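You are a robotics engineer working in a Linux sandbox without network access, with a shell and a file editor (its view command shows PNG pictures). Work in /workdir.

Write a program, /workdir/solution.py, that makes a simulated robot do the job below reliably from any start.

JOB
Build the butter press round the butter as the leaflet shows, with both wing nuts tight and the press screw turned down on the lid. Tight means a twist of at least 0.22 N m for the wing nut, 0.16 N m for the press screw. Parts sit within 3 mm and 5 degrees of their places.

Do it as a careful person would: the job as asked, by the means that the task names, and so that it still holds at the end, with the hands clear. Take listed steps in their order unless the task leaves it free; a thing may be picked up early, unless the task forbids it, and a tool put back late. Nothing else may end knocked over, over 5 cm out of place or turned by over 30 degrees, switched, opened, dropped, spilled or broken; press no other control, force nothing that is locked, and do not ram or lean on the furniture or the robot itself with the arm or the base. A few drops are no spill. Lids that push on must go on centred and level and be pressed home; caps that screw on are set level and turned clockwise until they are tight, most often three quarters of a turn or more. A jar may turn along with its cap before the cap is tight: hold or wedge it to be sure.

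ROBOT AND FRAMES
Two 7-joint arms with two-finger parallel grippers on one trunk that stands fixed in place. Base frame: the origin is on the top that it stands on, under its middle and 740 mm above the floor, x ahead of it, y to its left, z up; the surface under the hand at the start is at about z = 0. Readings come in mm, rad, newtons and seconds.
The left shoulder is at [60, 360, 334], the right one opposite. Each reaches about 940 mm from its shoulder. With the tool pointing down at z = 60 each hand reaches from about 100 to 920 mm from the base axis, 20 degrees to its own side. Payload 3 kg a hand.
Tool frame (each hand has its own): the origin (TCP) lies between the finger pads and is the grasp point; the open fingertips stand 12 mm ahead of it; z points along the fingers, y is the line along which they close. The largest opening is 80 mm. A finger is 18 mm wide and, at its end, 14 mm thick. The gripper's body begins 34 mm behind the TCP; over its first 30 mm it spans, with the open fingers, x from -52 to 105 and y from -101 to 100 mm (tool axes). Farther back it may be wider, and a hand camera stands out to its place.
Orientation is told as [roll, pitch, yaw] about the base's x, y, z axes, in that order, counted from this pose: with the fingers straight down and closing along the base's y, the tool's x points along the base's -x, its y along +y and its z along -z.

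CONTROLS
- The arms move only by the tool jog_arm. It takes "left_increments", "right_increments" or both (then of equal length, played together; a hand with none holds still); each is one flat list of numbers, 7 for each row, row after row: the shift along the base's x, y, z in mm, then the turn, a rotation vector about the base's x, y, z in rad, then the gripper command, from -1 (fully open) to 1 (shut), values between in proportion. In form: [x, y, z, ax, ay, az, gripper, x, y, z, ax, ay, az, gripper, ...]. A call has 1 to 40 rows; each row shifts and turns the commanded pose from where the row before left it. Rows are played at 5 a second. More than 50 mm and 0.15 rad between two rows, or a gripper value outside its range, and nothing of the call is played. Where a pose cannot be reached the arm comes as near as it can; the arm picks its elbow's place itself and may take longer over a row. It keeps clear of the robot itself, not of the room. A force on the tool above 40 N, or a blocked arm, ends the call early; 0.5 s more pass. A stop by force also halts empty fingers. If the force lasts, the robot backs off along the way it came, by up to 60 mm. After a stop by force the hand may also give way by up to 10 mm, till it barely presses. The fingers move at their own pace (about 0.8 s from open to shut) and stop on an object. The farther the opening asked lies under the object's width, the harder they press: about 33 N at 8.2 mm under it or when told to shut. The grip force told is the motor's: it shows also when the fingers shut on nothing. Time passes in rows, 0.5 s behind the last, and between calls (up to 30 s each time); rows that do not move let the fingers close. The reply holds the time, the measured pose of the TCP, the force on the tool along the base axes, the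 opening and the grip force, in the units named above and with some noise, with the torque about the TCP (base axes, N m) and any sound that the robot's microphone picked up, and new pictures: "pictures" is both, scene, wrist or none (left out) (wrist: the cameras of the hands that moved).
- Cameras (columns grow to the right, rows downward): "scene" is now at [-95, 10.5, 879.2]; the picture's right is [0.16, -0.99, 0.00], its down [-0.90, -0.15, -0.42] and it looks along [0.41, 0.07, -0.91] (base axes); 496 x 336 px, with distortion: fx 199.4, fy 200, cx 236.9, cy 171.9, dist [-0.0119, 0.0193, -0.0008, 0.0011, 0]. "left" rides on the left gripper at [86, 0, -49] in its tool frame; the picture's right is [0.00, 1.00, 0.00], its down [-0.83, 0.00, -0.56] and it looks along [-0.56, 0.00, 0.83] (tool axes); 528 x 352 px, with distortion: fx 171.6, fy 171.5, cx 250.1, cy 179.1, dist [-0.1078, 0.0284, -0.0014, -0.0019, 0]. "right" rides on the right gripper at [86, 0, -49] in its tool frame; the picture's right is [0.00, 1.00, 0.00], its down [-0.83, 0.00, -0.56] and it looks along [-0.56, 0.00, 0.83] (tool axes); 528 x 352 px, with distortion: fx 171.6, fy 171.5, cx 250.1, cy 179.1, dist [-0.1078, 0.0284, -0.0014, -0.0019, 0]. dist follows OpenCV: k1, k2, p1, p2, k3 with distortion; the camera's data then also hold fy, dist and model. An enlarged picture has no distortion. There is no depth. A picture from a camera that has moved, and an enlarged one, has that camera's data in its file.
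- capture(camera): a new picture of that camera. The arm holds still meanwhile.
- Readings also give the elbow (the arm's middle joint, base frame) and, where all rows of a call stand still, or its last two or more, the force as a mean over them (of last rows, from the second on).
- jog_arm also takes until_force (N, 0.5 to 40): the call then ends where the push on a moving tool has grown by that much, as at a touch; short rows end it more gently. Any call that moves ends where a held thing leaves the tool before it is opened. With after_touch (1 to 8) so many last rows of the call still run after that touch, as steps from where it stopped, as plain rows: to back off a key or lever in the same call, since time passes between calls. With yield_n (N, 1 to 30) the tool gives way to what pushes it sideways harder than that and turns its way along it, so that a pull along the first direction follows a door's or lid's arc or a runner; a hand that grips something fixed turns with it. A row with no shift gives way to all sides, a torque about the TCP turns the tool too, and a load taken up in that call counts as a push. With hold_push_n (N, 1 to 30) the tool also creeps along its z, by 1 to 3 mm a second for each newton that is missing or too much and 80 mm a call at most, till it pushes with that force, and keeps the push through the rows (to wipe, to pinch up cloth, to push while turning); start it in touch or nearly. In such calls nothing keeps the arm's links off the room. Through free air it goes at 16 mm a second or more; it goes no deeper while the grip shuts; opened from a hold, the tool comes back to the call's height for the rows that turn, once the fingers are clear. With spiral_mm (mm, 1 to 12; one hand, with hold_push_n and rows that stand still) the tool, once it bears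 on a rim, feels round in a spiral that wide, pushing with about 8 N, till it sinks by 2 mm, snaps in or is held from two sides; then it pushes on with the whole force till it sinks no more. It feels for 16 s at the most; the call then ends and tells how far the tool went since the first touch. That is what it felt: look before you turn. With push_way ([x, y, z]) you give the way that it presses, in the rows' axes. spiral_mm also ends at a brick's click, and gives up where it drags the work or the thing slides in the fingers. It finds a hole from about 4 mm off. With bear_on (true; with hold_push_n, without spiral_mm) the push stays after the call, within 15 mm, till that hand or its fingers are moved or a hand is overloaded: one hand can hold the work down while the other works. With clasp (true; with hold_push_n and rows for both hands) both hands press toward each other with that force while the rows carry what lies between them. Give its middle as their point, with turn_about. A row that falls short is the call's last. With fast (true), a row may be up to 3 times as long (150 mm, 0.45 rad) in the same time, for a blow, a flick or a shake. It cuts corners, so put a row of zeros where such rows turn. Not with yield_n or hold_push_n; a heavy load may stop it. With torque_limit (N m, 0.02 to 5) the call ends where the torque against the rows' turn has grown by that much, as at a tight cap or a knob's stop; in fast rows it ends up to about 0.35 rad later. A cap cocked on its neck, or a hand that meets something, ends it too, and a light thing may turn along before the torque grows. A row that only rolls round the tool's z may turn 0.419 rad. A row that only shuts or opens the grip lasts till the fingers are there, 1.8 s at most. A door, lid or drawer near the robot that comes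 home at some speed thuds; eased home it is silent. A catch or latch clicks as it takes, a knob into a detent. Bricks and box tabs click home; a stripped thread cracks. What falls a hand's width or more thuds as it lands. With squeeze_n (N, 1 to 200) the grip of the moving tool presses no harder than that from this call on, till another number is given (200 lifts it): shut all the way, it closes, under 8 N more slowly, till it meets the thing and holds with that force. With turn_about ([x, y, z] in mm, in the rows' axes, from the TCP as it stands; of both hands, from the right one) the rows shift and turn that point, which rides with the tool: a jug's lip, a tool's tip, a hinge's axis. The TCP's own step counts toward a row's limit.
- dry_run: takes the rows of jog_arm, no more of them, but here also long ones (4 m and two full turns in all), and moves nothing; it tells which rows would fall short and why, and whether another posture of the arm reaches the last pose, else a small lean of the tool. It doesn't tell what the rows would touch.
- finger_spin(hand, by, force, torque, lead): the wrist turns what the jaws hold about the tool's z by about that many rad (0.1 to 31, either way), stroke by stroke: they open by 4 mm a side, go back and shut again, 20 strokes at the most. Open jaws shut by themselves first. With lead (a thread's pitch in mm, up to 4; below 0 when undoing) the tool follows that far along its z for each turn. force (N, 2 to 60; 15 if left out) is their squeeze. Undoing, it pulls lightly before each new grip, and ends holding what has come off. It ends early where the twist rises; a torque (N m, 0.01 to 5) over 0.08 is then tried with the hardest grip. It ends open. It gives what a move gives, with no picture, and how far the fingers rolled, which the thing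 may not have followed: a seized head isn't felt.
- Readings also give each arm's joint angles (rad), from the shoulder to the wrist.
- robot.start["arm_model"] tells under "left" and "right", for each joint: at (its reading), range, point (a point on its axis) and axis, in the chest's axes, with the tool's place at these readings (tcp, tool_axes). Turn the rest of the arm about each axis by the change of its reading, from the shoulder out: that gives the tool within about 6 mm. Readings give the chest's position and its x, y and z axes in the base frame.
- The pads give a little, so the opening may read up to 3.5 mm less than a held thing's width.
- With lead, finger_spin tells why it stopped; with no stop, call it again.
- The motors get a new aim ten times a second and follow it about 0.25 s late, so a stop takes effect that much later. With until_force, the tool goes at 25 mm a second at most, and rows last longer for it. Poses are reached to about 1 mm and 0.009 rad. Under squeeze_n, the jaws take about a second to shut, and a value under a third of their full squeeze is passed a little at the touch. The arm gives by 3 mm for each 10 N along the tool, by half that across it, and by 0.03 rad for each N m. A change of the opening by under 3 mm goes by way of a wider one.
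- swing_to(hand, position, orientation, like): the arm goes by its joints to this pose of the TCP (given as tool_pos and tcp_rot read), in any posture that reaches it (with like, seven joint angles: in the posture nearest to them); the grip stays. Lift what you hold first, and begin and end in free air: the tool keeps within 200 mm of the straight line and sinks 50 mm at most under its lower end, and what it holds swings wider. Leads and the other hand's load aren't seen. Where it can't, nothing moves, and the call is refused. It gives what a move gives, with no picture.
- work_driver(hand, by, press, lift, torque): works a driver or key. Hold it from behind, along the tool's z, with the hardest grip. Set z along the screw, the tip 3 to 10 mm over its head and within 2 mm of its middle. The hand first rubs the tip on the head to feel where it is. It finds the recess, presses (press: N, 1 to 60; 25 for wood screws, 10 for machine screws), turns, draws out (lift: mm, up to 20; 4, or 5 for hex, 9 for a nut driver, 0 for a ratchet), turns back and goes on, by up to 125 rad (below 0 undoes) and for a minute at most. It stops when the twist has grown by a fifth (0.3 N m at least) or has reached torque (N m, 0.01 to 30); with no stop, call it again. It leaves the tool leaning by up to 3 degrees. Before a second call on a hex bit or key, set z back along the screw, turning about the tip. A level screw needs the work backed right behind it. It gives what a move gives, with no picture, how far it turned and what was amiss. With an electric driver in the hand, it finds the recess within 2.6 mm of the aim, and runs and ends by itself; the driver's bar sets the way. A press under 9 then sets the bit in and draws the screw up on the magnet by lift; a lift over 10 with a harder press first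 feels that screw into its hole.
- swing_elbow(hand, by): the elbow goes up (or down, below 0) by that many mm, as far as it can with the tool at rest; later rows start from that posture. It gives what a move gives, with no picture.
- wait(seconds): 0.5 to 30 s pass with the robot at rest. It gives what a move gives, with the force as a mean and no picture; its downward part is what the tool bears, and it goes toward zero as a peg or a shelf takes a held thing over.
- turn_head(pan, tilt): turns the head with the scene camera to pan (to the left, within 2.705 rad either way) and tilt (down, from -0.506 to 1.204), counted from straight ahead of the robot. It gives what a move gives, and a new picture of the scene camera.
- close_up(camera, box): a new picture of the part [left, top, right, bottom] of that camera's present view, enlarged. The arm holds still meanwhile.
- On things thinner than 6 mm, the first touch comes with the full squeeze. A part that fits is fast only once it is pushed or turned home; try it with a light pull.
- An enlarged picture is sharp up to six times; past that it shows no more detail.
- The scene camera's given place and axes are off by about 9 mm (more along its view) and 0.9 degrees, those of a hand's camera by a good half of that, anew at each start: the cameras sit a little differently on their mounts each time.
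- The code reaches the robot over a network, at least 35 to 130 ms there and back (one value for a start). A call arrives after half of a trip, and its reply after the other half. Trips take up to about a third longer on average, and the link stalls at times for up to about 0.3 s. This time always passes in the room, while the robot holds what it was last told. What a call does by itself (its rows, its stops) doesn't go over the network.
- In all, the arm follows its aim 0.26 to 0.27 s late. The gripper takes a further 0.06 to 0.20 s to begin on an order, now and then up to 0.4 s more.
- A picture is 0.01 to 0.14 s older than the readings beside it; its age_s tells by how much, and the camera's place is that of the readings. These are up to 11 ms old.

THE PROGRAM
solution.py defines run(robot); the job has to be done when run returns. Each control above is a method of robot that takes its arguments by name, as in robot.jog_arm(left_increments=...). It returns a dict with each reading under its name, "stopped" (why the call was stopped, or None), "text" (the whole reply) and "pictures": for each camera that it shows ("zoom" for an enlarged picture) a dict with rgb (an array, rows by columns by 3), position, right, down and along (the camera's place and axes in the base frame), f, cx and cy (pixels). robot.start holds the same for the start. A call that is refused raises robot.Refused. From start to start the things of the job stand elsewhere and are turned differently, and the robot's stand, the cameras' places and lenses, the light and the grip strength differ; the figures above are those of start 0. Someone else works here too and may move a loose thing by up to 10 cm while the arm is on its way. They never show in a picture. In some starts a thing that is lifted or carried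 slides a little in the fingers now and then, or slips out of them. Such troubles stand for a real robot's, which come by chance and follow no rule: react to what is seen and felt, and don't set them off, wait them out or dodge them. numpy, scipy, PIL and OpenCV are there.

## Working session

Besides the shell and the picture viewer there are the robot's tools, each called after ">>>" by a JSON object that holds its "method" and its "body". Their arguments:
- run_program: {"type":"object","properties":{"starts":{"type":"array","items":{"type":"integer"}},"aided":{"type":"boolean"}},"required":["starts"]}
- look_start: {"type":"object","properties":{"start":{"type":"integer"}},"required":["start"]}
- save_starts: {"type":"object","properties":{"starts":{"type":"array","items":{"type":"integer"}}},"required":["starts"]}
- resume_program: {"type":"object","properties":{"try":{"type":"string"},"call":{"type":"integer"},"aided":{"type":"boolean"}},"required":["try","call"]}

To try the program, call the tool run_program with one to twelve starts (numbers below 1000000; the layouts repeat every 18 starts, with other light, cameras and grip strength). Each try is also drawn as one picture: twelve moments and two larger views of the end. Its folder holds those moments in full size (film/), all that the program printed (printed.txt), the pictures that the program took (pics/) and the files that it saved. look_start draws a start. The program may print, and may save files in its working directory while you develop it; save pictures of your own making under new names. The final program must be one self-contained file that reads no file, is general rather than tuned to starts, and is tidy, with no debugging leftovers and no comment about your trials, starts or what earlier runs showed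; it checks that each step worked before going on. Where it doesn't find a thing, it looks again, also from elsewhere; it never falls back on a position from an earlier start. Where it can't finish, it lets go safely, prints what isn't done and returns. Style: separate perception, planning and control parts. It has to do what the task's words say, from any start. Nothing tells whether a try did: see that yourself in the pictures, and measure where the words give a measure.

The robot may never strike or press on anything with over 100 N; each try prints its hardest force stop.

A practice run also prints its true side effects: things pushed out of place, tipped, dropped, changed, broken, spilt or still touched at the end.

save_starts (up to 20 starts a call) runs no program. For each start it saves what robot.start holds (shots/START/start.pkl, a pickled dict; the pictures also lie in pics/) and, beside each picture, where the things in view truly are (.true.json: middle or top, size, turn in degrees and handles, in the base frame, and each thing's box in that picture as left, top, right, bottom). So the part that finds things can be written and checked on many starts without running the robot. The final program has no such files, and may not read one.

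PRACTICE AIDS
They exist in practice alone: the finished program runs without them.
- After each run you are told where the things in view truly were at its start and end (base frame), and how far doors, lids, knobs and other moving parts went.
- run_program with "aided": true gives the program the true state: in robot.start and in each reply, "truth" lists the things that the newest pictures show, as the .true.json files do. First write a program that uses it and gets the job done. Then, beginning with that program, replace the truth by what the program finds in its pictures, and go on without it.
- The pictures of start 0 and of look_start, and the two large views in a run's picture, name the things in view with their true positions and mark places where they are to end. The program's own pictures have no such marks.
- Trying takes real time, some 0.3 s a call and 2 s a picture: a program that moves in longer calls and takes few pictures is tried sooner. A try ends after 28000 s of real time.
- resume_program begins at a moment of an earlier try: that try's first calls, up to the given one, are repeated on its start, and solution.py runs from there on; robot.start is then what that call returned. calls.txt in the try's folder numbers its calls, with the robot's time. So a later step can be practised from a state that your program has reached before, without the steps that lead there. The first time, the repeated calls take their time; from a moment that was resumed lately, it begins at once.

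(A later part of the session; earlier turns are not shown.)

>>> {"method": "run_program", "body": {"starts": [126,127,128,130,131,132,133,134,135,136,137,140], "aided": true}}

```text
start 126: the program ran to its end; ended at 1106 s after 583 calls; force stops 0; side effects: none; picture: runs/037_start126/film.png
truly, at the start (base frame, mm): press board middle [291.0, 64.0, 79.0], turned -100.0 degrees; pattern plate middle [258.0, 298.0, 9.0], turned -82.0 degrees; butter block middle [237.0, 472.0, 24.0], turned -117.0 degrees; long mould side middle [409.0, 325.0, 45.0], turned -100.0 degrees; short mould end middle [471.0, -159.0, 40.0], turned -86.0 degrees; brass clamp middle [357.0, -133.0, 18.0], turned -82.0 degrees; long mould side middle [460.0, 316.0, 45.0], turned -100.0 degrees; short mould end middle [475.0, -218.0, 40.0], turned -86.0 degrees; brass clamp middle [169.0, -180.0, 18.0], turned -121.0 degrees; pressing lid middle [366.0, -233.0, 17.0], turned -74.0 degrees; crossbar middle [463.0, 74.0, 11.0], turned -81.0 degrees; wing nut middle [272.0, -255.0, 11.0], turned -57.0 degrees; wing nut middle [167.0, -255.0, 11.0], turned -70.0 degrees; press screw middle [479.0, -276.0, 44.0], turned -86.0 degrees; grooved block middle [435.0, 320.0, 9.0], turned -100.0 degrees; leaflet middle [621.0, 122.0, 133.0], turned -87.0 degrees
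truly, at the end (base frame, mm): press board middle [292.0, 64.0, 79.0], turned -100.0 degrees; long mould side middle [258.0, 70.0, 55.0], turned -100.0 degrees; short mould end middle [283.0, 9.0, 60.0], turned -99.0 degrees; brass clamp middle [304.0, 134.0, 82.0], turned -100.0 degrees; long mould side middle [326.0, 59.0, 55.0], turned 80.0 degrees; short mould end middle [302.0, 120.0, 60.0], turned 80.0 degrees; brass clamp middle [281.0, -4.0, 82.0], turned -100.0 degrees; pressing lid middle [291.0, 64.0, 97.0], turned 80.0 degrees; crossbar middle [292.0, 64.0, 137.0], turned -100.0 degrees; wing nut middle [274.0, -43.0, 157.0], turned -79.0 degrees; wing nut middle [310.0, 170.0, 157.0], turned 11.0 degrees; press screw middle [292.0, 64.0, 150.0], turned -93.0 degrees
Trouble: the clamp has shifted in the fingers.

start 127: the program ran to its end; ended at 994 s after 501 calls; force stops 0; side effects: none; picture: runs/037_start127/film.png
truly, at the start (base frame, mm): press board middle [292.0, 46.0, 79.0], turned -82.0 degrees; pattern plate middle [327.0, 257.0, 9.0], turned -110.0 degrees; butter block middle [295.0, 459.0, 24.0], turned -84.0 degrees; long mould side middle [419.0, 396.0, 45.0], turned -95.0 degrees; short mould end middle [444.0, -122.0, 40.0], turned -80.0 degrees; brass clamp middle [280.0, -141.0, 18.0], turned -92.0 degrees; long mould side middle [471.0, 391.0, 45.0], turned -95.0 degrees; short mould end middle [454.0, -181.0, 40.0], turned -80.0 degrees; brass clamp middle [234.0, -178.0, 18.0], turned -98.0 degrees; pressing lid middle [347.0, -229.0, 17.0], turned -85.0 degrees; crossbar middle [496.0, 72.0, 11.0], turned -90.0 degrees; wing nut middle [148.0, -194.0, 11.0], turned -110.0 degrees; wing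 nut middle [366.0, -328.0, 11.0], turned -73.0 degrees; press screw middle [464.0, -238.0, 44.0], turned -80.0 degrees; grooved block middle [445.0, 393.0, 9.0], turned -95.0 degrees; leaflet middle [638.0, 70.0, 133.0], turned -90.0 degrees
truly, at the end (base frame, mm): press board middle [291.0, 45.0, 79.0], turned -81.0 degrees; pattern plate middle [292.0, 45.0, 31.0], turned -81.0 degrees; long mould side middle [257.0, 40.0, 55.0], turned -82.0 degrees; short mould end middle [283.0, 101.0, 60.0], turned -82.0 degrees; brass clamp middle [281.0, 114.0, 82.0], turned 98.0 degrees; long mould side middle [326.0, 50.0, 55.0], turned 98.0 degrees; short mould end middle [300.0, -10.0, 60.0], turned -82.0 degrees; brass clamp middle [302.0, -25.0, 82.0], turned -82.0 degrees; pressing lid middle [292.0, 45.0, 97.0], turned -82.0 degrees; crossbar middle [292.0, 45.0, 137.0], turned -81.0 degrees; wing nut middle [307.0, -61.0, 157.0], turned -61.0 degrees; wing nut middle [275.0, 152.0, 157.0], turned 161.0 degrees; press screw middle [292.0, 45.0, 150.0], turned -82.0 degrees

start 128: the program ran to its end; ended at 984 s after 513 calls; force stops 0; side effects: none; picture: runs/037_start128/film.png
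truly, at the start (base frame, mm): press board middle [278.0, 52.0, 79.0], turned -89.0 degrees; pattern plate middle [270.0, 290.0, 9.0], turned -98.0 degrees; butter block middle [241.0, 462.0, 24.0], turned -66.0 degrees; long mould side middle [415.0, 376.0, 45.0], turned -99.0 degrees; short mould end middle [470.0, -197.0, 40.0], turned -65.0 degrees; brass clamp middle [345.0, -125.0, 18.0], turned -82.0 degrees; long mould side middle [466.0, 368.0, 45.0], turned -99.0 degrees; short mould end middle [495.0, -252.0, 40.0], turned -65.0 degrees; brass clamp middle [185.0, -158.0, 18.0], turned -64.0 degrees; pressing lid middle [353.0, -243.0, 17.0], turned -97.0 degrees; crossbar middle [432.0, 101.0, 11.0], turned -68.0 degrees; wing nut middle [186.0, -235.0, 11.0], turned -86.0 degrees; wing nut middle [328.0, -360.0, 11.0], turned -83.0 degrees; press screw middle [519.0, -305.0, 44.0], turned -65.0 degrees; leaflet middle [638.0, 70.0, 133.0], turned -90.0 degrees; holding block middle [495.0, -252.0, 12.0], turned -65.0 degrees
truly, at the end (base frame, mm): press board middle [278.0, 50.0, 79.0], turned -89.0 degrees; long mould side middle [243.0, 51.0, 55.0], turned -89.0 degrees; short mould end middle [279.0, -6.0, 60.0], turned -90.0 degrees; brass clamp middle [277.0, 120.0, 82.0], turned -90.0 degrees; long mould side middle [312.0, 51.0, 55.0], turned 91.0 degrees; short mould end middle [277.0, 107.0, 60.0], turned 91.0 degrees; brass clamp middle [278.0, -20.0, 82.0], turned -90.0 degrees; pressing lid middle [277.0, 50.0, 97.0], turned -89.0 degrees; crossbar middle [278.0, 50.0, 137.0], turned -89.0 degrees; wing nut middle [279.0, -57.0, 157.0], turned -68.0 degrees; wing nut middle [276.0, 158.0, 157.0], turned -68.0 degrees; press screw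 middle [278.0, 50.0, 150.0], turned -35.0 degrees

start 130: the program ran to its end; ended at 995 s after 509 calls; force stops 0; side effects: none; picture: runs/037_start130/film.png
truly, at the start (base frame, mm): press board middle [317.0, 53.0, 79.0], turned -104.0 degrees; pattern plate middle [203.0, 275.0, 9.0], turned -60.0 degrees; butter block middle [276.0, 444.0, 24.0], turned -110.0 degrees; long mould side middle [429.0, 356.0, 45.0], turned -107.0 degrees; short mould end middle [480.0, -132.0, 40.0], turned -91.0 degrees; brass clamp middle [359.0, -124.0, 18.0], turned -102.0 degrees; long mould side middle [479.0, 342.0, 45.0], turned -107.0 degrees; short mould end middle [479.0, -192.0, 40.0], turned -91.0 degrees; brass clamp middle [209.0, -150.0, 18.0], turned -75.0 degrees; pressing lid middle [332.0, -251.0, 17.0], turned -92.0 degrees; crossbar middle [469.0, 56.0, 11.0], turned -82.0 degrees; wing nut middle [229.0, -249.0, 11.0], turned -112.0 degrees; wing nut middle [181.0, -220.0, 11.0], turned -116.0 degrees; press screw middle [479.0, -250.0, 44.0], turned -91.0 degrees; leaflet middle [638.0, 70.0, 133.0], turned -90.0 degrees; holding block middle [479.0, -192.0, 12.0], turned -91.0 degrees
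truly, at the end (base frame, mm): press board middle [317.0, 53.0, 79.0], turned -104.0 degrees; butter block middle [317.0, 53.0, 60.0], turned -104.0 degrees; long mould side middle [284.0, 62.0, 55.0], turned -104.0 degrees; short mould end middle [303.0, -2.0, 60.0], turned -104.0 degrees; brass clamp middle [300.0, -16.0, 82.0], turned -104.0 degrees; long mould side middle [351.0, 45.0, 55.0], turned 76.0 degrees; short mould end middle [331.0, 108.0, 60.0], turned 76.0 degrees; brass clamp middle [336.0, 121.0, 82.0], turned 75.0 degrees; pressing lid middle [318.0, 52.0, 97.0], turned -104.0 degrees; crossbar middle [317.0, 52.0, 137.0], turned -104.0 degrees; wing nut middle [290.0, -51.0, 157.0], turned -83.0 degrees; wing nut middle [344.0, 158.0, 157.0], turned -89.0 degrees; press screw middle [317.0, 52.0, 150.0], turned -99.0 degrees

start 131: the program ran to its end; ended at 1150 s after 623 calls; force stops 0; side effects: none; picture: runs/037_start131/film.png
truly, at the start (base frame, mm): press board middle [309.0, 49.0, 79.0], turned -75.0 degrees; pattern plate middle [319.0, 280.0, 9.0], turned -92.0 degrees; butter block middle [275.0, 438.0, 24.0], turned -127.0 degrees; long mould side middle [427.0, 372.0, 45.0], turned -79.0 degrees; short mould end middle [473.0, -170.0, 40.0], turned -99.0 degrees; brass clamp middle [259.0, -121.0, 18.0], turned -84.0 degrees; long mould side middle [478.0, 381.0, 45.0], turned -79.0 degrees; short mould end middle [463.0, -229.0, 40.0], turned -99.0 degrees; brass clamp middle [290.0, -185.0, 18.0], turned -95.0 degrees; pressing lid middle [325.0, -303.0, 17.0], turned -76.0 degrees; crossbar middle [462.0, 98.0, 11.0], turned -83.0 degrees; wing nut middle [201.0, -203.0, 11.0], turned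 -86.0 degrees; wing nut middle [215.0, -337.0, 11.0], turned -104.0 degrees; press screw middle [454.0, -286.0, 44.0], turned -99.0 degrees; holding block middle [463.0, -229.0, 12.0], turned -99.0 degrees; grooved block middle [453.0, 376.0, 9.0], turned -79.0 degrees
truly, at the end (base frame, mm): press board middle [310.0, 48.0, 79.0], turned -76.0 degrees; pattern plate middle [311.0, 48.0, 31.0], turned -76.0 degrees; butter block middle [311.0, 46.0, 60.0], turned 104.0 degrees; long mould side middle [344.0, 56.0, 55.0], turned 104.0 degrees; short mould end middle [296.0, 103.0, 60.0], turned -76.0 degrees; brass clamp middle [293.0, 117.0, 82.0], turned -76.0 degrees; long mould side middle [277.0, 39.0, 55.0], turned -76.0 degrees; short mould end middle [324.0, -7.0, 60.0], turned -76.0 degrees; brass clamp middle [327.0, -20.0, 82.0], turned -76.0 degrees; pressing lid middle [311.0, 48.0, 97.0], turned -76.0 degrees; crossbar middle [311.0, 48.0, 137.0], turned -76.0 degrees; wing nut middle [337.0, -57.0, 157.0], turned -99.0 degrees; wing nut middle [284.0, 152.0, 157.0], turned -54.0 degrees; press screw middle [311.0, 48.0, 150.0], turned -108.0 degrees
Trouble: the part slipped out of the fingers.
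Trouble: the clamp has shifted in the fingers.
Trouble: the fingers did not get the crossbar.

start 132: the program ran to its end; ended at 966 s after 489 calls; force stops 3, the hardest at 40 N; side effects: none; picture: runs/037_start132/film.png
truly, at the start (base frame, mm): press board middle [309.0, 47.0, 79.0], turned -103.0 degrees; pattern plate middle [275.0, 315.0, 9.0], turned -112.0 degrees; butter block middle [280.0, 465.0, 24.0], turned -99.0 degrees; long mould side middle [404.0, 392.0, 45.0], turned -96.0 degrees; short mould end middle [449.0, -144.0, 40.0], turned -95.0 degrees; brass clamp middle [273.0, -125.0, 18.0], turned -95.0 degrees; long mould side middle [456.0, 387.0, 45.0], turned -96.0 degrees; short mould end middle [444.0, -204.0, 40.0], turned -95.0 degrees; brass clamp middle [250.0, -164.0, 18.0], turned -90.0 degrees; pressing lid middle [343.0, -242.0, 17.0], turned -84.0 degrees; crossbar middle [462.0, 57.0, 11.0], turned -95.0 degrees; wing nut middle [140.0, -168.0, 11.0], turned -127.0 degrees; wing nut middle [390.0, -337.0, 11.0], turned -93.0 degrees; press screw middle [439.0, -262.0, 44.0], turned -95.0 degrees; leaflet middle [622.0, -7.0, 133.0], turned -87.0 degrees; holding block middle [444.0, -204.0, 12.0], turned -95.0 degrees
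truly, at the end (base frame, mm): press board middle [309.0, 47.0, 79.0], turned -103.0 degrees; butter block middle [310.0, 46.0, 60.0], turned -103.0 degrees; long mould side middle [276.0, 55.0, 55.0], turned -103.0 degrees; short mould end middle [323.0, 102.0, 60.0], turned -103.0 degrees; brass clamp middle [268.0, -159.0, 18.0], turned -7.0 degrees; long mould side middle [343.0, 40.0, 55.0], turned 77.0 degrees; short mould end middle [297.0, -8.0, 60.0], turned -103.0 degrees; brass clamp middle [294.0, -22.0, 82.0], turned -103.0 degrees; pressing lid middle [343.0, -242.0, 17.0], turned -84.0 degrees; crossbar middle [581.0, 372.0, 11.0], turned -91.0 degrees; wing nut middle [140.0, -168.0, 11.0], turned -127.0 degrees; wing nut middle [390.0, -337.0, 11.0], turned -93.0 degrees; press screw middle [439.0, -262.0, 44.0], turned -95.0 degrees
Trouble: the part slipped out of the fingers.
Trouble: the part slipped out of the fingers.
Trouble: the part slipped out of the fingers.
Trouble: the hand met something on its way.
Trouble: the hand met something on its way.
Trouble: the hand met something on its way.
Trouble: the hand met something on its way.
Trouble: the hand met something on its way.
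FAILED Blocked('the hand met something on its way')

start 133: the program ran to its end; ended at 1205 s after 624 calls; force stops 1, the hardest at 40 N; side effects: none; picture: runs/037_start133/film.png
truly, at the start (base frame, mm): press board middle [338.0, 33.0, 79.0], turned -90.0 degrees; pattern plate middle [157.0, 219.0, 9.0], turned -126.0 degrees; butter block middle [230.0, 475.0, 24.0], turned -98.0 degrees; long mould side middle [421.0, 366.0, 45.0], turned -64.0 degrees; short mould end middle [473.0, -176.0, 40.0], turned -107.0 degrees; brass clamp middle [170.0, -48.0, 18.0], turned -61.0 degrees; long mould side middle [468.0, 389.0, 45.0], turned -64.0 degrees; short mould end middle [455.0, -233.0, 40.0], turned -107.0 degrees; brass clamp middle [223.0, -140.0, 18.0], turned -93.0 degrees; pressing lid middle [332.0, -206.0, 17.0], turned -101.0 degrees; crossbar middle [475.0, 35.0, 11.0], turned -94.0 degrees; wing nut middle [145.0, -147.0, 11.0], turned -95.0 degrees; wing nut middle [245.0, -358.0, 11.0], turned -73.0 degrees; press screw middle [438.0, -289.0, 44.0], turned -107.0 degrees; leaflet middle [638.0, 70.0, 133.0], turned -90.0 degrees; grooved block middle [444.0, 377.0, 9.0], turned -64.0 degrees
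truly, at the end (base frame, mm): press board middle [339.0, 33.0, 79.0], turned -91.0 degrees; long mould side middle [373.0, 33.0, 55.0], turned 89.0 degrees; short mould end middle [340.0, 90.0, 60.0], turned -91.0 degrees; brass clamp middle [338.0, -36.0, 82.0], turned -91.0 degrees; long mould side middle [304.0, 34.0, 55.0], turned -91.0 degrees; short mould end middle [338.0, -23.0, 60.0], turned -91.0 degrees; brass clamp middle [340.0, 102.0, 82.0], turned -91.0 degrees; pressing lid middle [338.0, 35.0, 97.0], turned -91.0 degrees; crossbar middle [339.0, 32.0, 137.0], turned -91.0 degrees; wing nut middle [337.0, -75.0, 157.0], turned -69.0 degrees; wing nut middle [340.0, 141.0, 157.0], turned -68.0 degrees; press screw middle [339.0, 32.0, 150.0], turned -84.0 degrees
Trouble: the part slipped out of the fingers.

start 134: the program ran to its end; ended at 1046 s after 558 calls; force stops 0; side effects: none; picture: runs/037_start134/film.png
truly, at the start (base frame, mm): press board middle [328.0, 74.0, 79.0], turned -94.0 degrees; pattern plate middle [159.0, 188.0, 9.0], turned -97.0 degrees; butter block middle [320.0, 437.0, 24.0], turned -69.0 degrees; long mould side middle [437.0, 345.0, 45.0], turned -86.0 degrees; short mould end middle [453.0, -177.0, 40.0], turned -87.0 degrees; brass clamp middle [191.0, -117.0, 18.0], turned -70.0 degrees; long mould side middle [489.0, 349.0, 45.0], turned -86.0 degrees; short mould end middle [457.0, -237.0, 40.0], turned -87.0 degrees; brass clamp middle [330.0, -115.0, 18.0], turned -101.0 degrees; pressing lid middle [334.0, -201.0, 17.0], turned -93.0 degrees; crossbar middle [476.0, -2.0, 11.0], turned -77.0 degrees; wing nut middle [144.0, -248.0, 11.0], turned -66.0 degrees; wing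 nut middle [244.0, -320.0, 11.0], turned -121.0 degrees; press screw middle [461.0, -295.0, 44.0], turned -87.0 degrees; grooved block middle [463.0, 347.0, 9.0], turned -86.0 degrees; leaflet middle [638.0, 70.0, 133.0], turned -90.0 degrees
truly, at the end (base frame, mm): press board middle [329.0, 73.0, 79.0], turned -94.0 degrees; long mould side middle [364.0, 71.0, 55.0], turned 86.0 degrees; short mould end middle [325.0, 16.0, 60.0], turned -94.0 degrees; brass clamp middle [334.0, 143.0, 82.0], turned -94.0 degrees; long mould side middle [295.0, 76.0, 55.0], turned -94.0 degrees; short mould end middle [333.0, 129.0, 60.0], turned -94.0 degrees; brass clamp middle [325.0, 3.0, 82.0], turned -94.0 degrees; pressing lid middle [330.0, 74.0, 97.0], turned -94.0 degrees; crossbar middle [330.0, 74.0, 137.0], turned -94.0 degrees; wing nut middle [321.0, -34.0, 157.0], turned -76.0 degrees; wing nut middle [337.0, 181.0, 157.0], turned -120.0 degrees; press screw middle [330.0, 74.0, 150.0], turned -89.0 degrees
Trouble: the part slipped out of the fingers.

start 135: the program ran to its end; ended at 1601 s after 820 calls; force stops 0; side effects: none; picture: runs/037_start135/film.png
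truly, at the start (base frame, mm): press board middle [328.0, 64.0, 79.0], turned -84.0 degrees; pattern plate middle [269.0, 327.0, 9.0], turned -116.0 degrees; butter block middle [255.0, 477.0, 24.0], turned -112.0 degrees; long mould side middle [435.0, 385.0, 45.0], turned -61.0 degrees; short mould end middle [463.0, -197.0, 40.0], turned -78.0 degrees; brass clamp middle [180.0, -98.0, 18.0], turned -88.0 degrees; long mould side middle [481.0, 410.0, 45.0], turned -61.0 degrees; short mould end middle [476.0, -255.0, 40.0], turned -78.0 degrees; brass clamp middle [341.0, -195.0, 18.0], turned -83.0 degrees; pressing lid middle [353.0, -286.0, 17.0], turned -91.0 degrees; crossbar middle [477.0, -3.0, 11.0], turned -98.0 degrees; wing nut middle [217.0, -234.0, 11.0], turned -103.0 degrees; wing nut middle [276.0, -277.0, 11.0], turned -102.0 degrees; press screw middle [488.0, -312.0, 44.0], turned -78.0 degrees; leaflet middle [638.0, 70.0, 133.0], turned -90.0 degrees; grooved block middle [458.0, 398.0, 9.0], turned -61.0 degrees
truly, at the end (base frame, mm): press board middle [328.0, 63.0, 79.0], turned -84.0 degrees; long mould side middle [362.0, 67.0, 55.0], turned 97.0 degrees; short mould end middle [335.0, 7.0, 60.0], turned -83.0 degrees; brass clamp middle [336.0, -7.0, 82.0], turned -84.0 degrees; long mould side middle [294.0, 59.0, 55.0], turned -84.0 degrees; short mould end middle [322.0, 120.0, 60.0], turned -84.0 degrees; brass clamp middle [320.0, 133.0, 82.0], turned -84.0 degrees; pressing lid middle [329.0, 64.0, 97.0], turned -83.0 degrees; crossbar middle [328.0, 62.0, 137.0], turned -83.0 degrees; wing nut middle [340.0, -44.0, 157.0], turned -64.0 degrees; wing nut middle [316.0, 171.0, 157.0], turned -62.0 degrees; press screw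 middle [328.0, 62.0, 150.0], turned -78.0 degrees
Trouble: the side does not go in.
Trouble: the end has shifted in the fingers.
Trouble: the end has shifted in the fingers.
Trouble: the end has shifted in the fingers.

start 136: the program ran to its end; ended at 1271 s after 678 calls; force stops 0; side effects: none; picture: runs/037_start136/film.png
truly, at the start (base frame, mm): press board middle [315.0, 60.0, 79.0], turned -98.0 degrees; pattern plate middle [155.0, 179.0, 9.0], turned -78.0 degrees; butter block middle [289.0, 459.0, 24.0], turned -116.0 degrees; long mould side middle [425.0, 355.0, 45.0], turned -82.0 degrees; short mould end middle [461.0, -193.0, 40.0], turned -95.0 degrees; brass clamp middle [354.0, -124.0, 18.0], turned -109.0 degrees; long mould side middle [476.0, 362.0, 45.0], turned -82.0 degrees; short mould end middle [456.0, -253.0, 40.0], turned -95.0 degrees; brass clamp middle [224.0, -131.0, 18.0], turned -104.0 degrees; pressing lid middle [336.0, -286.0, 17.0], turned -98.0 degrees; crossbar middle [473.0, 9.0, 11.0], turned -96.0 degrees; wing nut middle [187.0, -265.0, 11.0], turned -59.0 degrees; wing nut middle [234.0, -273.0, 11.0], turned -104.0 degrees; press screw middle [450.0, -310.0, 44.0], turned -95.0 degrees; leaflet middle [638.0, 70.0, 133.0], turned -90.0 degrees; grooved block middle [450.0, 358.0, 9.0], turned -82.0 degrees
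truly, at the end (base frame, mm): press board middle [315.0, 60.0, 79.0], turned -98.0 degrees; pattern plate middle [315.0, 60.0, 31.0], turned -99.0 degrees; butter block middle [314.0, 58.0, 60.0], turned 81.0 degrees; long mould side middle [353.0, 54.0, 55.0], turned 82.0 degrees; short mould end middle [412.0, 205.0, 32.0], turned -98.0 degrees; brass clamp middle [354.0, -124.0, 18.0], turned -109.0 degrees; long mould side middle [270.0, 61.0, 59.0], turned -99.0 degrees; short mould end middle [329.0, -150.0, 32.0], turned -110.0 degrees; brass clamp middle [224.0, -131.0, 18.0], turned -104.0 degrees; pressing lid middle [336.0, -286.0, 17.0], turned -98.0 degrees; crossbar middle [464.0, -18.0, 11.0], turned -90.0 degrees; wing nut middle [187.0, -265.0, 11.0], turned -59.0 degrees; wing nut middle [234.0, -273.0, 11.0], turned -104.0 degrees; press screw middle [450.0, -310.0, 44.0], turned -95.0 degrees
Trouble: the end has shifted in the fingers.
Trouble: a side of the mould has tipped.
Trouble: a side of the mould has tipped.
Trouble: the end has shifted in the fingers.
Trouble: the end has shifted in the fingers.
Trouble: a side of the mould has tipped.
Trouble: a side of the mould has tipped.
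Trouble: the part slipped out of the fingers.
Trouble: a side of the mould has tipped.
FAILED Trouble('a side of the mould has tipped')

start 137: the program ran to its end; ended at 1122 s after 588 calls; force stops 0; side effects: none; picture: runs/037_start137/film.png
truly, at the start (base frame, mm): press board middle [312.0, 38.0, 79.0], turned -88.0 degrees; pattern plate middle [162.0, 231.0, 9.0], turned -111.0 degrees; butter block middle [245.0, 459.0, 24.0], turned -78.0 degrees; long mould side middle [427.0, 370.0, 45.0], turned -72.0 degrees; short mould end middle [461.0, -213.0, 40.0], turned -87.0 degrees; brass clamp middle [277.0, -131.0, 18.0], turned -90.0 degrees; long mould side middle [477.0, 386.0, 45.0], turned -72.0 degrees; short mould end middle [464.0, -273.0, 40.0], turned -87.0 degrees; brass clamp middle [312.0, -192.0, 18.0], turned -90.0 degrees; pressing lid middle [338.0, -288.0, 17.0], turned -93.0 degrees; crossbar middle [464.0, 110.0, 11.0], turned -92.0 degrees; wing nut middle [211.0, -275.0, 11.0], turned -102.0 degrees; wing nut middle [271.0, -340.0, 11.0], turned -86.0 degrees; press screw middle [467.0, -331.0, 44.0], turned -87.0 degrees; leaflet middle [638.0, 70.0, 133.0], turned -90.0 degrees; holding block middle [464.0, -273.0, 12.0], turned -87.0 degrees
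truly, at the end (base frame, mm): press board middle [314.0, 40.0, 79.0], turned -88.0 degrees; pattern plate middle [314.0, 40.0, 31.0], turned -88.0 degrees; long mould side middle [348.0, 41.0, 55.0], turned 92.0 degrees; short mould end middle [316.0, -17.0, 60.0], turned -89.0 degrees; brass clamp middle [316.0, -31.0, 82.0], turned -88.0 degrees; long mould side middle [279.0, 39.0, 55.0], turned -88.0 degrees; short mould end middle [312.0, 97.0, 60.0], turned -89.0 degrees; brass clamp middle [311.0, 110.0, 82.0], turned -88.0 degrees; pressing lid middle [314.0, 40.0, 97.0], turned -88.0 degrees; crossbar middle [313.0, 40.0, 137.0], turned -88.0 degrees; wing nut middle [310.0, 148.0, 157.0], turned -71.0 degrees; wing nut middle [317.0, -68.0, 157.0], turned -70.0 degrees; press screw middle [313.0, 40.0, 150.0], turned -38.0 degrees

start 140: the program ran to its end; ended at 1177 s after 628 calls; force stops 0; side effects: none; picture: runs/037_start140/film.png
truly, at the start (base frame, mm): press board middle [301.0, 50.0, 79.0], turned -71.0 degrees; pattern plate middle [179.0, 279.0, 9.0], turned -115.0 degrees; butter block middle [258.0, 458.0, 24.0], turned -112.0 degrees; long mould side middle [401.0, 424.0, 45.0], turned -102.0 degrees; short mould end middle [463.0, -210.0, 40.0], turned -87.0 degrees; brass clamp middle [298.0, -132.0, 18.0], turned -99.0 degrees; long mould side middle [452.0, 413.0, 45.0], turned -102.0 degrees; short mould end middle [466.0, -270.0, 40.0], turned -87.0 degrees; brass clamp middle [256.0, -190.0, 18.0], turned -86.0 degrees; pressing lid middle [326.0, -280.0, 17.0], turned -90.0 degrees; crossbar middle [470.0, -12.0, 11.0], turned -87.0 degrees; wing nut middle [196.0, -140.0, 11.0], turned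 -113.0 degrees; wing nut middle [167.0, -223.0, 11.0], turned -54.0 degrees; press screw middle [469.0, -328.0, 44.0], turned -87.0 degrees; leaflet middle [619.0, 70.0, 133.0], turned -87.0 degrees; grooved block middle [427.0, 419.0, 9.0], turned -102.0 degrees
truly, at the end (base frame, mm): press board middle [299.0, 51.0, 79.0], turned -71.0 degrees; long mould side middle [267.0, 40.0, 55.0], turned -71.0 degrees; short mould end middle [317.0, -2.0, 60.0], turned -71.0 degrees; brass clamp middle [322.0, -15.0, 82.0], turned -71.0 degrees; long mould side middle [332.0, 62.0, 55.0], turned 109.0 degrees; short mould end middle [282.0, 105.0, 60.0], turned -71.0 degrees; brass clamp middle [277.0, 118.0, 82.0], turned -71.0 degrees; pressing lid middle [300.0, 52.0, 97.0], turned -72.0 degrees; crossbar middle [299.0, 51.0, 137.0], turned -71.0 degrees; wing nut middle [334.0, -51.0, 157.0], turned -99.0 degrees; wing nut middle [265.0, 153.0, 157.0], turned -143.0 degrees; press screw middle [299.0, 51.0, 150.0], turned 157.0 degrees
Trouble: the end has shifted in the fingers.
```

```bash
cd /workdir; ./lg 037_start132 0 99999 170 'gripped|close look|refound|verify|stop the push|  no ' | tail -62
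```

```text
  24   50.9 calibrated [0.88 0.85 0.87 0.85 0.81 0.81] [[1.71 -2.16 -5.7](5 -2 -5) [-1.53 1.02 7.1](9 1 2)] <board [309.5 46.8 -0] 77.1 err [0.47 -0.24 -0] 0.1 t0>
  43   93.5 plan plate right fit 8.2 [-10.0 0 21.8] 0.15 0.27 [309.3 46.6] 
  50  112.3 TEXT jog_arm heard: thud
  50  112.3 stop stopped in row 40 (right hand): the held thing left the tool; the commanded pose is now the measured one [311.1 63.3 199.8] [-0.30 0.60 0.10] [-0.05 0 0.
  50  112.3 TROUBLE the part slipped out of the fingers [[311.1 63.3 199.8]]
  75  149.4 locate 0.40 0.90 <plate [328.6 61.9 27.3] 115.2 err [0.51 -0.12 -0.68] -0.8 t0> [0 -0.01 1] v69 v72 v75
  77  154.6 plan plate left fit 1.34 [-10.0 0 21.8] 0.15 0.80 [309.4 47.0] 
  85  168.0 sight 0.82 [-0.03 -0.70] [-0.20 -0.34 -0.13](1 -5 -2) v85 <plate [307.9 44.9 35.4] 77.5 err [-0.12 -0.03 -0.60] -0.5 t0>
  88  172.8 insert [-0.12 0.40 -0.44](-5 3 -0) [0 -0.10 -0.40] [-0.03 0.02 0.01]
  97  186.7 plan crossbar left drag 0.29 [0 0 32.0] 0 0.88 [435.4 38.6] 
 103  197.3 dragged [1.06 0.54 -0.10](-1 -6 2) [1.10 0.40 4.9] 25.5
 111  212.5 plan crossbar left carry 3.8 [0 0 20.5] 0 0.85 [580.0 372.0] 
 117  223.0 stop stopped in row 5 (left hand): the held thing left the tool; the commanded pose is now the measured one [437.1 40.2 38.2] [-0.80 0.70 0.20] [-0.02 0.01 0]
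 117  223.0 TROUBLE the part slipped out of the fingers [[437.1 40.2 38.2]]
 149  282.9 locate 0.42 0.79 <crossbar [444.6 37.6 -0.34] -102.6 err [1.20 -0.33 -1.35] -0.6 t0> [0 0.04 1] v143 v146 v149
 155  300.0 plan crossbar left carry 5.4 [0 0 22.5] 0.25 0.93 [580.0 372.0] 
 164  320.1 set down [0.49 0.45 0](0 0 2)
 171  333.8 plan butter left fit 3.7 [-10.0 0 28.9] 0.45 0.04 [309.3 46.6] 
 179  352.9 sight 0.81 [0.15 0.36] [-0.36 0.05 -0.16](0 1 1) v179 <butter [308.5 47.6 53.0] 77.2 err [0.51 0.72 -0.46] 0.2 t0>
 181  356.4 insert [0.69 -0.44 -0](3 1 -1) [0.10 0.20 -0.30] [-0.06 0 0.02]
 188  369.0 plan side left fit -0.68 [0 0 76.5] 0 0.27 [275.8 54.5] 
 196  384.3 sight 0.90 [-0.15 0.17] [0.16 0.24 -0.01](0 -1 1) v196 <side [276.4 55.6 92.6] -102.9 err [0.35 0.70 0.61] 0.1 t0>
 200  393.3 insert [0.72 1.55 4.7](-4 0 3) [0.30 2.50 0.60] [0.02 -0.04 0.06]
 202  396.9   held 0.51 0.80 True [-2.91 0.43 -0.20](0 -43 1)
 202  396.9 sight 0.80 [0.37 -0.30] [-2.91 0.43 -0.20](0 -43 1) v202 <side [275.7 51.4 90.8] -103.2 err [0.03 0.02 -0.23] -0.2 t2>
 206  405.1 insert [0.42 -0.13 -0.76](1 0 2) [0.50 0.50 -1.30] [-0.02 0.03 0]
 213  416.6 plan side left fit -0.18 [0 0 76.5] 0 0.40 [343.5 39.3] 
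 222  437.4 sight 0.91 [0.16 0.26] [0.09 0.51 -0.10](-1 -1 3) v222 <side [345.1 38.9 94.0] 77.2 err [0.04 -0.11 0.01] -0.8 t0>
 226  446.1 insert [0.03 -0.11 -0.20](1 -1 4) [0.30 1 1.40] [-0.03 0.01 -0.04]
 236  465.1 plan end right fit 2.16 [0 -15.0 69.8] 0.60 0.82 [297.3 -7.7] 
 244  479.2 sight 0.92 [-0.47 -0.47] [0.18 0.07 0.01](0 0 0) v244 <end [297.2 -8.5 100.1] 76.9 err [0.12 0.50 0.08] -0.1 t0>
 247  487.9 insert [-0.39 -0.30 0.19](0 0 4) [0.80 0 0.80] [-0.02 -0.03 0.01]
 254  500.5 plan end right fit 2.33 [0 -15.0 69.8] 0.60 0.43 [321.7 101.2] 
 262  513.8 sight 0.86 [0.11 0.20] [-0.85 0.35 -0.07](0 0 1) v262 <end [320.5 101.4 101.3] -102.7 err [-0.41 -0.59 -0.75] -0.7 t1>
 265  522.5 insert [0.24 0.73 -0.72](-2 2 -3) [-0.10 -0.20 -0.20] [-0.03 0.01 -0.02]
 277  545.5 plan clamp left fit 4.7 [0 15.0 45.1] 0.60 0.66 [293.8 -22.5] 
 285  559.1 sight 0.92 [0.22 0.89] [-0.61 -0.08 0.10](0 1 0) v285 <clamp [293.6 -20.9 101.0] 77.5 err [-0.44 0.15 0.01] -0.5 t1>
 288  565.7 insert [-0.37 -0.94 -0.14](-2 -3 -3) [0.10 -0.60 0.40] [-0.02 -0.04 0.01]
 295  575.7 plan clamp left carry 10.6 [0 40.0 42.9] 0.45 0.91 [268.0 -156.0] 
 304  593.3 set down [-0.23 -0.59 0.16](4 -2 1)
 311  602.8 plan clamp left fit 4.9 [0 15.0 45.1] 0.60 0.92 [325.3 116.0] 
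 318  612.4 stop stopped in row 2 (left hand): the held thing left the tool; the commanded pose is now the measured one [266.0 -171.9 57.3] [-0.30 0.90 0.60] [0.01 0.02 0
 318  612.4 TROUBLE the part slipped out of the fingers [[266.0 -171.9 57.3]]
 350  676.7 locate 0.30 0.83 <clamp [269.3 -159.3 -0.17] 172.9 err [0.67 -0.35 -0.18] -0.1 t0> [-0.03 -0.01 1] v344 v347 v350
 355  692.7 swing stopped stopped (left hand): the arm was blocked; the commanded pose is now the measured one [607.1 392.0 361.9] [-0.06 0.37 0 1.45 -0.01 1.88 -0.01]
 355  692.7 TROUBLE the hand met something on its way [[607.1 392.0 361.9]]
 383  744.4 locate 0.29 0.83 <clamp [269.7 -159.3 -0.61] 172.9 err [1.02 -0.34 -0.63] -0.1 t0> [-0.04 -0.01 1] v377 v380 v383
 388  761.1 swing stopped stopped (left hand): the arm was blocked; the commanded pose is now the measured one [594.0 388.3 362.0] [-0.05 0.33 0 1.52 -0.01 1.86 0]
 388  761.1 TROUBLE the hand met something on its way [[594.0 388.3 362.0]]
 416  811.8 locate 0.31 0.83 <clamp [269.3 -159.4 0.04] 172.8 err [0.65 -0.31 0.03] -0.2 t0> [-0.04 0 1] v410 v413 v416
 421  828.4 swing stopped stopped (left hand): the force on the tool passed its limit at 40 N (the readings are from after the stop); the commanded pose is now the measur
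 421  828.4 TROUBLE the hand met something on its way [[606.8 387.0 361.8]]
 449  878.9 locate 0.31 0.83 <clamp [269.2 -159.1 -0.22] -7.1 err [0.68 -0.11 -0.23] -0.1 t0> [0.03 0.01 1] v443 v446 v449
 454  894.1 swing stopped stopped (left hand): the force on the tool passed its limit at 40 N (the readings are from after the stop); the commanded pose is now the measur
 454  894.1 TROUBLE the hand met something on its way [[608.1 391.4 362.6]]
 482  944.8 locate 0.30 0.83 <clamp [269.2 -159.3 -0.28] 172.9 err [0.65 -0.31 -0.29] -0.1 t0> [-0.03 -0.01 1] v476 v479 v482
 487  960.9 swing stopped stopped (left hand): the force on the tool passed its limit at 40 N (the readings are from after the stop); the commanded pose is now the measur
 487  960.9 TROUBLE the hand met something on its way [[607.8 385.2 360.6]]
<run_path>.Blocked: the hand met something on its way

 489  966.2 END 969.8 50.7
```

```bash
cd /workdir && sed -n '350,357p' runs/037_start132/calls.txt | cut -c1-330; grep -E "leaflet|clutter" runs/037_start132/log.txt | head -3; ls runs/037_start132 | head -30; ./lg 037_start133 0 99999 230 | grep -E "limit at 40" -B5 -A3
```

```text
350 676.8 s close_up
351 682.2 s swing_to
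352 684.8 s swing_to
353 687.4 s swing_to
354 690.4 s swing_to
355 692.7 s swing_to
356 695.7 s swing_to
357 697.9 s swing_to
calls.txt
film
film.png
log.txt
pics
printed.txt
solution.py
state168.pkl
state185.pkl
state210.pkl
state230.pkl
state251.pkl
state269.pkl
state292.pkl
state37.pkl
views.pkl
  69  139.6 insert [-0.51 0.63 -0.21](1 2 1) [-0.40 -0.10 0.20] [0.06 0.02 -0.02]
  73  143.3 verify 0.92 [-0.24 -0.04 0.92](0 4 4) v73 <plate [337.5 31.7 22.9] -90.3 err [-0.48 -0.29 0.92] -0.3 t0> <board [337.7 31.7 0] 89.4 err [-0.28 -1.25 -0] -0.6 t0>
  80  160.0 plan crossbar left drag 12.2 [0 0 32.0] 0 0.81 [456.7 133.1] 
  82  162.9 close look 0.80 [0.24 0.71] <crossbar [474.9 34.8 0] 85.5 err [-0.05 -0.17 -1] -0.5 t0> v82
  86  173.4 dragged [0.80 -0.91 -0.60](-1 -4 -3) [0 -0.50 5.3] 25.0
  87  174.3 stop stopped in row 1 (left hand): the force on the tool passed its limit at 40 N (the readings are from after the stop); the commanded pose is now the measured one [457.4 132.2 32.1] [0 -0.20 1.20] [-0.01 0.01 0.02]
  92  178.8 close look 0.80 [1.56 -0.61] <crossbar [459.1 131.6 0] 82.3 err [0.07 -0.40 -1] -0.7 t0> v92
  95  187.2 plan butter left carry 3.7 [0 0 29.3] 0.60 0.07 [337.5 6.7] 
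  97  190.7 close look 0.63 [0.74 0.19] <butter [231.1 474.9 4.0] -98.4 err [1.05 -0.12 -0.50] -0.4 t0> v97
```

View /workdir/runs/037_start132/film.png

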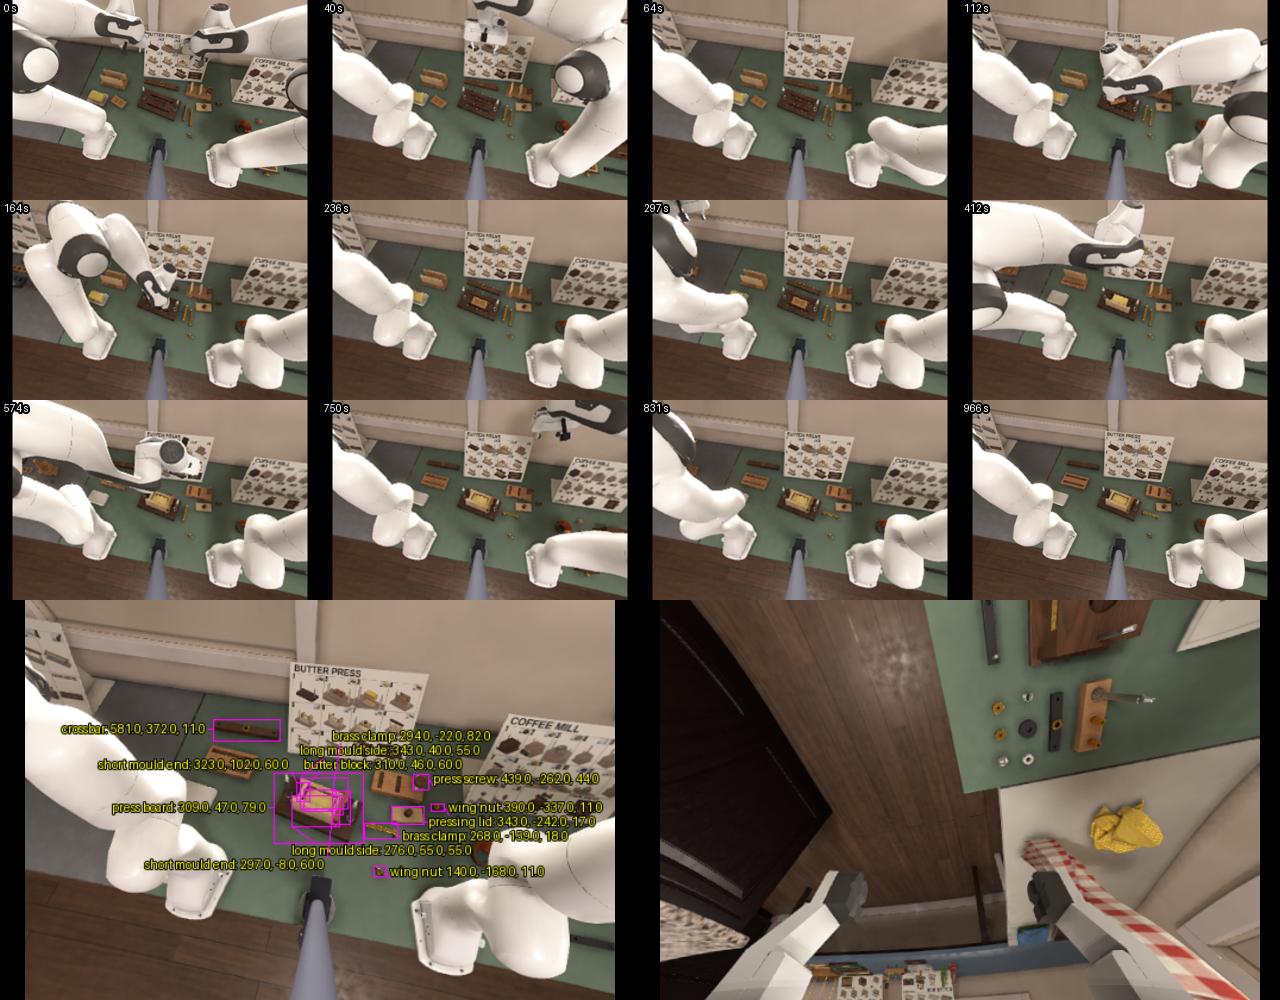

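```bash
cd /workdir && ./lg 037_start136 95 420 190 'gripped|close look|refound|stop the push|  no |plan |park|set down' | sed 's/<board.*//' | head -70
```

```text
 107  209.1 sight 0.82 [-0.40 0.40] [0.31 -0.02 -0.25](0 0 1) v107 <butter [314.9 59.3 52.6] 81.2 err [-0.17 0.22 0.06] 0.2 t0>
 109  212.2 insert [0.09 -1.04 0.54](1 -4 -2) [0.40 -0.20 -1.10] [-0.05 0.01 0.01]
 113  216.3 verify 0.87 [-0.21 -0.78 1.75](-38 9 -7) v113 <butter [314.4 58.5 41.8] 81.1 err [0.59 1.19 1.24] 0.1 t0> 
 124  237.3 sight 0.82 [-0.16 -1.43] [-0.08 0.04 -0.10](0 -1 0) v124 <side [280.2 62.5 91.6] -98.8 err [0.04 -0.16 0.60] 0.2 t0>
 129  246.7 insert [0.40 1.49 4.5](-8 -1 -3) [0.40 -0.70 0.20] [0.02 -0.04 -0.08]
 131  250.3   held 0.45 0.72 True [-4.0 0.01 -0.61](0 -61 1)
 131  250.3 sight 0.72 [0.20 1.20] [-4.0 0.01 -0.61](0 -61 1) v131 <side [279.6 59.5 91.8] -98.8 err [-0.02 -0.39 0.73] 0.2 t4>
 136  259.6 insert [0.67 1.96 4.2](-4 1 8) [0.80 4.2 3.1] [0.03 0 0.01]
 139  264.1   held 0.43 0.57 True [-3.4 0.06 2.27](0 -49 3)
 139  264.1 sight 0.57 [0 -0.55] [-3.4 0.06 2.27](0 -49 3) v139 <side [280.4 64.7 87.5] -98.9 err [0.38 1.15 -3.5] 0.1 t3>
 144  273.6 insert [-0.08 0.20 1.53](0 0 -2) [0.50 1.30 1.10] [0.09 -0.03 -0.04]
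 148  277.5 verify 0.79 [0.56 0.93 0.94](-5 -5 -1) v148 <side [281.0 65.1 18.9] -98.6 err [0.77 2.32 -4.1] -0.6 t4> 
 160  305.7   press 0.49 v160 
 160  305.7 sight 0.86 [-0.12 0.32] [-0.30 0.02 -0.22](0 -2 1) v160 <side [349.5 54.2 91.4] 81.5 err [-0.73 0.18 0.43] -0.5 t1>
 164  313.8 insert [0.85 0.05 -0.47](-1 -5 1) [-0.60 1 0.70] [0.02 0.01 0.03]
 168  317.7   press 0.52 v168 
 168  317.7 verify 0.95 [0.01 -0.08 -0.25](-4 6 2) v168 <side [348.6 54.0 17.7] 81.3 err [-0.22 0.16 -0.25] -0.7 t0> 
 182  346.8 sight 0.80 [0.31 -1.01] [-0.23 -0.99 -0.12](1 0 -3) v182 <end [306.6 1.99 100.9] -98.6 err [0.42 -1.96 -0.09] 0.4 t1>
 186  357.7 insert [5.1 -0.56 3.9](0 -5 2) [0.90 -0.20 -0.50] [0.03 -0.04 0.07]
 189  362.2   held 0.40 0.47 True [-7.2 -0.44 -1.11](1 -112 -1)
 189  362.2 sight 0.47 [-0.29 -0.01] [-7.2 -0.44 -1.11](1 -112 -1) v189 <end [312.9 1.62 98.1] -98.6 err [8.3 -0.72 -7.1] -0.6 t9>
 189  362.2 TROUBLE the end has shifted in the fingers [[320.8 1.10 171.9]]
 222  420.6 locate 0.24 0.87 <end [328.9 -150.6 0.20] 69.8 err [-0.23 -0.71 0.20] -0.2 t0> [0 0 1] v216 v219 v222
 232  439.1   press 0.58 v232 
 232  439.1 sight 0.89 [0.12 0.06] [-0.05 -0.80 -0.06](1 0 -3) v232 <end [306.8 1.73 100.0] -98.3 err [0.83 -1.13 0] -0.3 t1>
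 236  449.0 insert [2.39 0.54 8.3](3 -10 1) [3.4 0.10 0.10] [-0.02 -0.17 0.01]
 239  453.5   press 0.47 v239 
 239  453.5 TIPPED [4] v239 [<side [349.1 53.3 18.0] 81.5 err [-3.9 -0.65 0] -0.5 t8>]
 239  453.5 sight 0.87 [0.44 -0.07] [-2.45 -0.73 -1.31](1 -38 -2) v239 <end [308.6 1.95 100.3] -98.4 err [0.44 -0.60 0.29] 0.6 t2>
 239  453.5 TROUBLE a side of the mould has tipped [[320.8 1.40 170.6]]
 261  489.2 press moved 0.50 
 261  489.2 TIPPED [4] v252 [<side [348.8 53.5 18.0] 81.3 err [-4.2 -0.50 -0] -0.7 t8>]
 273  509.6 locate 0.23 0.87 <end [316.6 -204.0 0.17] 81.5 err [0.66 -1.08 0.17] -0.5 t0> [0 0 1] v267 v270 v273
 282  532.7 straightened 14.0 [0.70 -0.20 0.20]
 300  564.3   press 0.60 v300 
 300  564.3 sight 0.87 [0.34 -0.94] [-0.25 -0.87 -0.13](1 0 -3) v300 <end [306.8 2.46 101.2] 81.5 err [0.77 -1.61 0.16] 0.5 t1>
 304  574.2 insert [3.8 -0.03 7.3](3 -2 -2) [1.30 0.20 1.30] [0.01 0.02 0.05]
 307  578.6   press 0.47 v307 
 307  578.6 TIPPED [4] v307 [<side [349.5 53.2 18.0] 81.5 err [-3.5 -0.78 -0] -0.5 t8>]
 307  578.6 sight 0.86 [0.59 -0.27] [-0.93 -0.68 0.02](1 0 -2) v307 <end [306.4 3.8 100.7] 81.4 err [0.54 -0.28 0.72] 0.4 t2>
 307  578.6 TROUBLE a side of the mould has tipped [[320.8 2.10 170.5]]
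 328  614.7 press moved 0.50 
 328  614.7 TIPPED [4] v319 [<side [348.4 53.4 18.0] 81.4 err [-4.6 -0.64 -0] -0.6 t8>]
 340  636.5 locate 0.24 0.87 <end [315.9 -204.3 0.87] 81.3 err [-0.07 -0.44 0.87] 0.3 t0> [0 0 1] v334 v337 v340
 349  660.6 straightened 13.9 [0.60 -0.20 0.40]
 367  693.0   press 0.59 v367 
 367  693.0 sight 0.76 [0.51 -0.98] [-0.01 -1.02 -0.04](1 0 -3) v367 <end [305.9 2.66 102.7] 82.0 err [0.96 -1.33 -0.33] -0.0 t1>
 371  703.0 insert [3.6 0.93 7.0](2 -1 -2) [1 0.40 1] [-0.01 0.05 0.04]
 373  706.4   press 0.45 v373 
 373  706.4 TIPPED [4] v373 [<side [349.3 53.2 18.0] 81.5 err [-3.7 -0.85 0] -0.5 t8>]
 373  706.4 sight 0.25 [0.01 -0.09] [-0.08 -0.07 -0.02](0 0 -0) v373 <end [306.8 3.9 101.1] 81.1 err [0.92 -0.11 -0.95] 0.1 t1>
 373  706.4 TROUBLE the end has shifted in the fingers [[322.3 1.10 170.5]]
 394  742.8 TIPPED [4] v385 [<side [348.5 53.3 18.0] 81.4 err [-4.5 -0.68 0] -0.6 t8>]
 406  762.7 locate 0.23 0.86 <end [339.1 -204.3 0.48] 81.3 err [0.26 -0.47 0.48] 0.3 t0> [0.01 0 1] v400 v403 v406
 415  785.5 straightened 14.1 [0.40 -0.80 -0.50]
```

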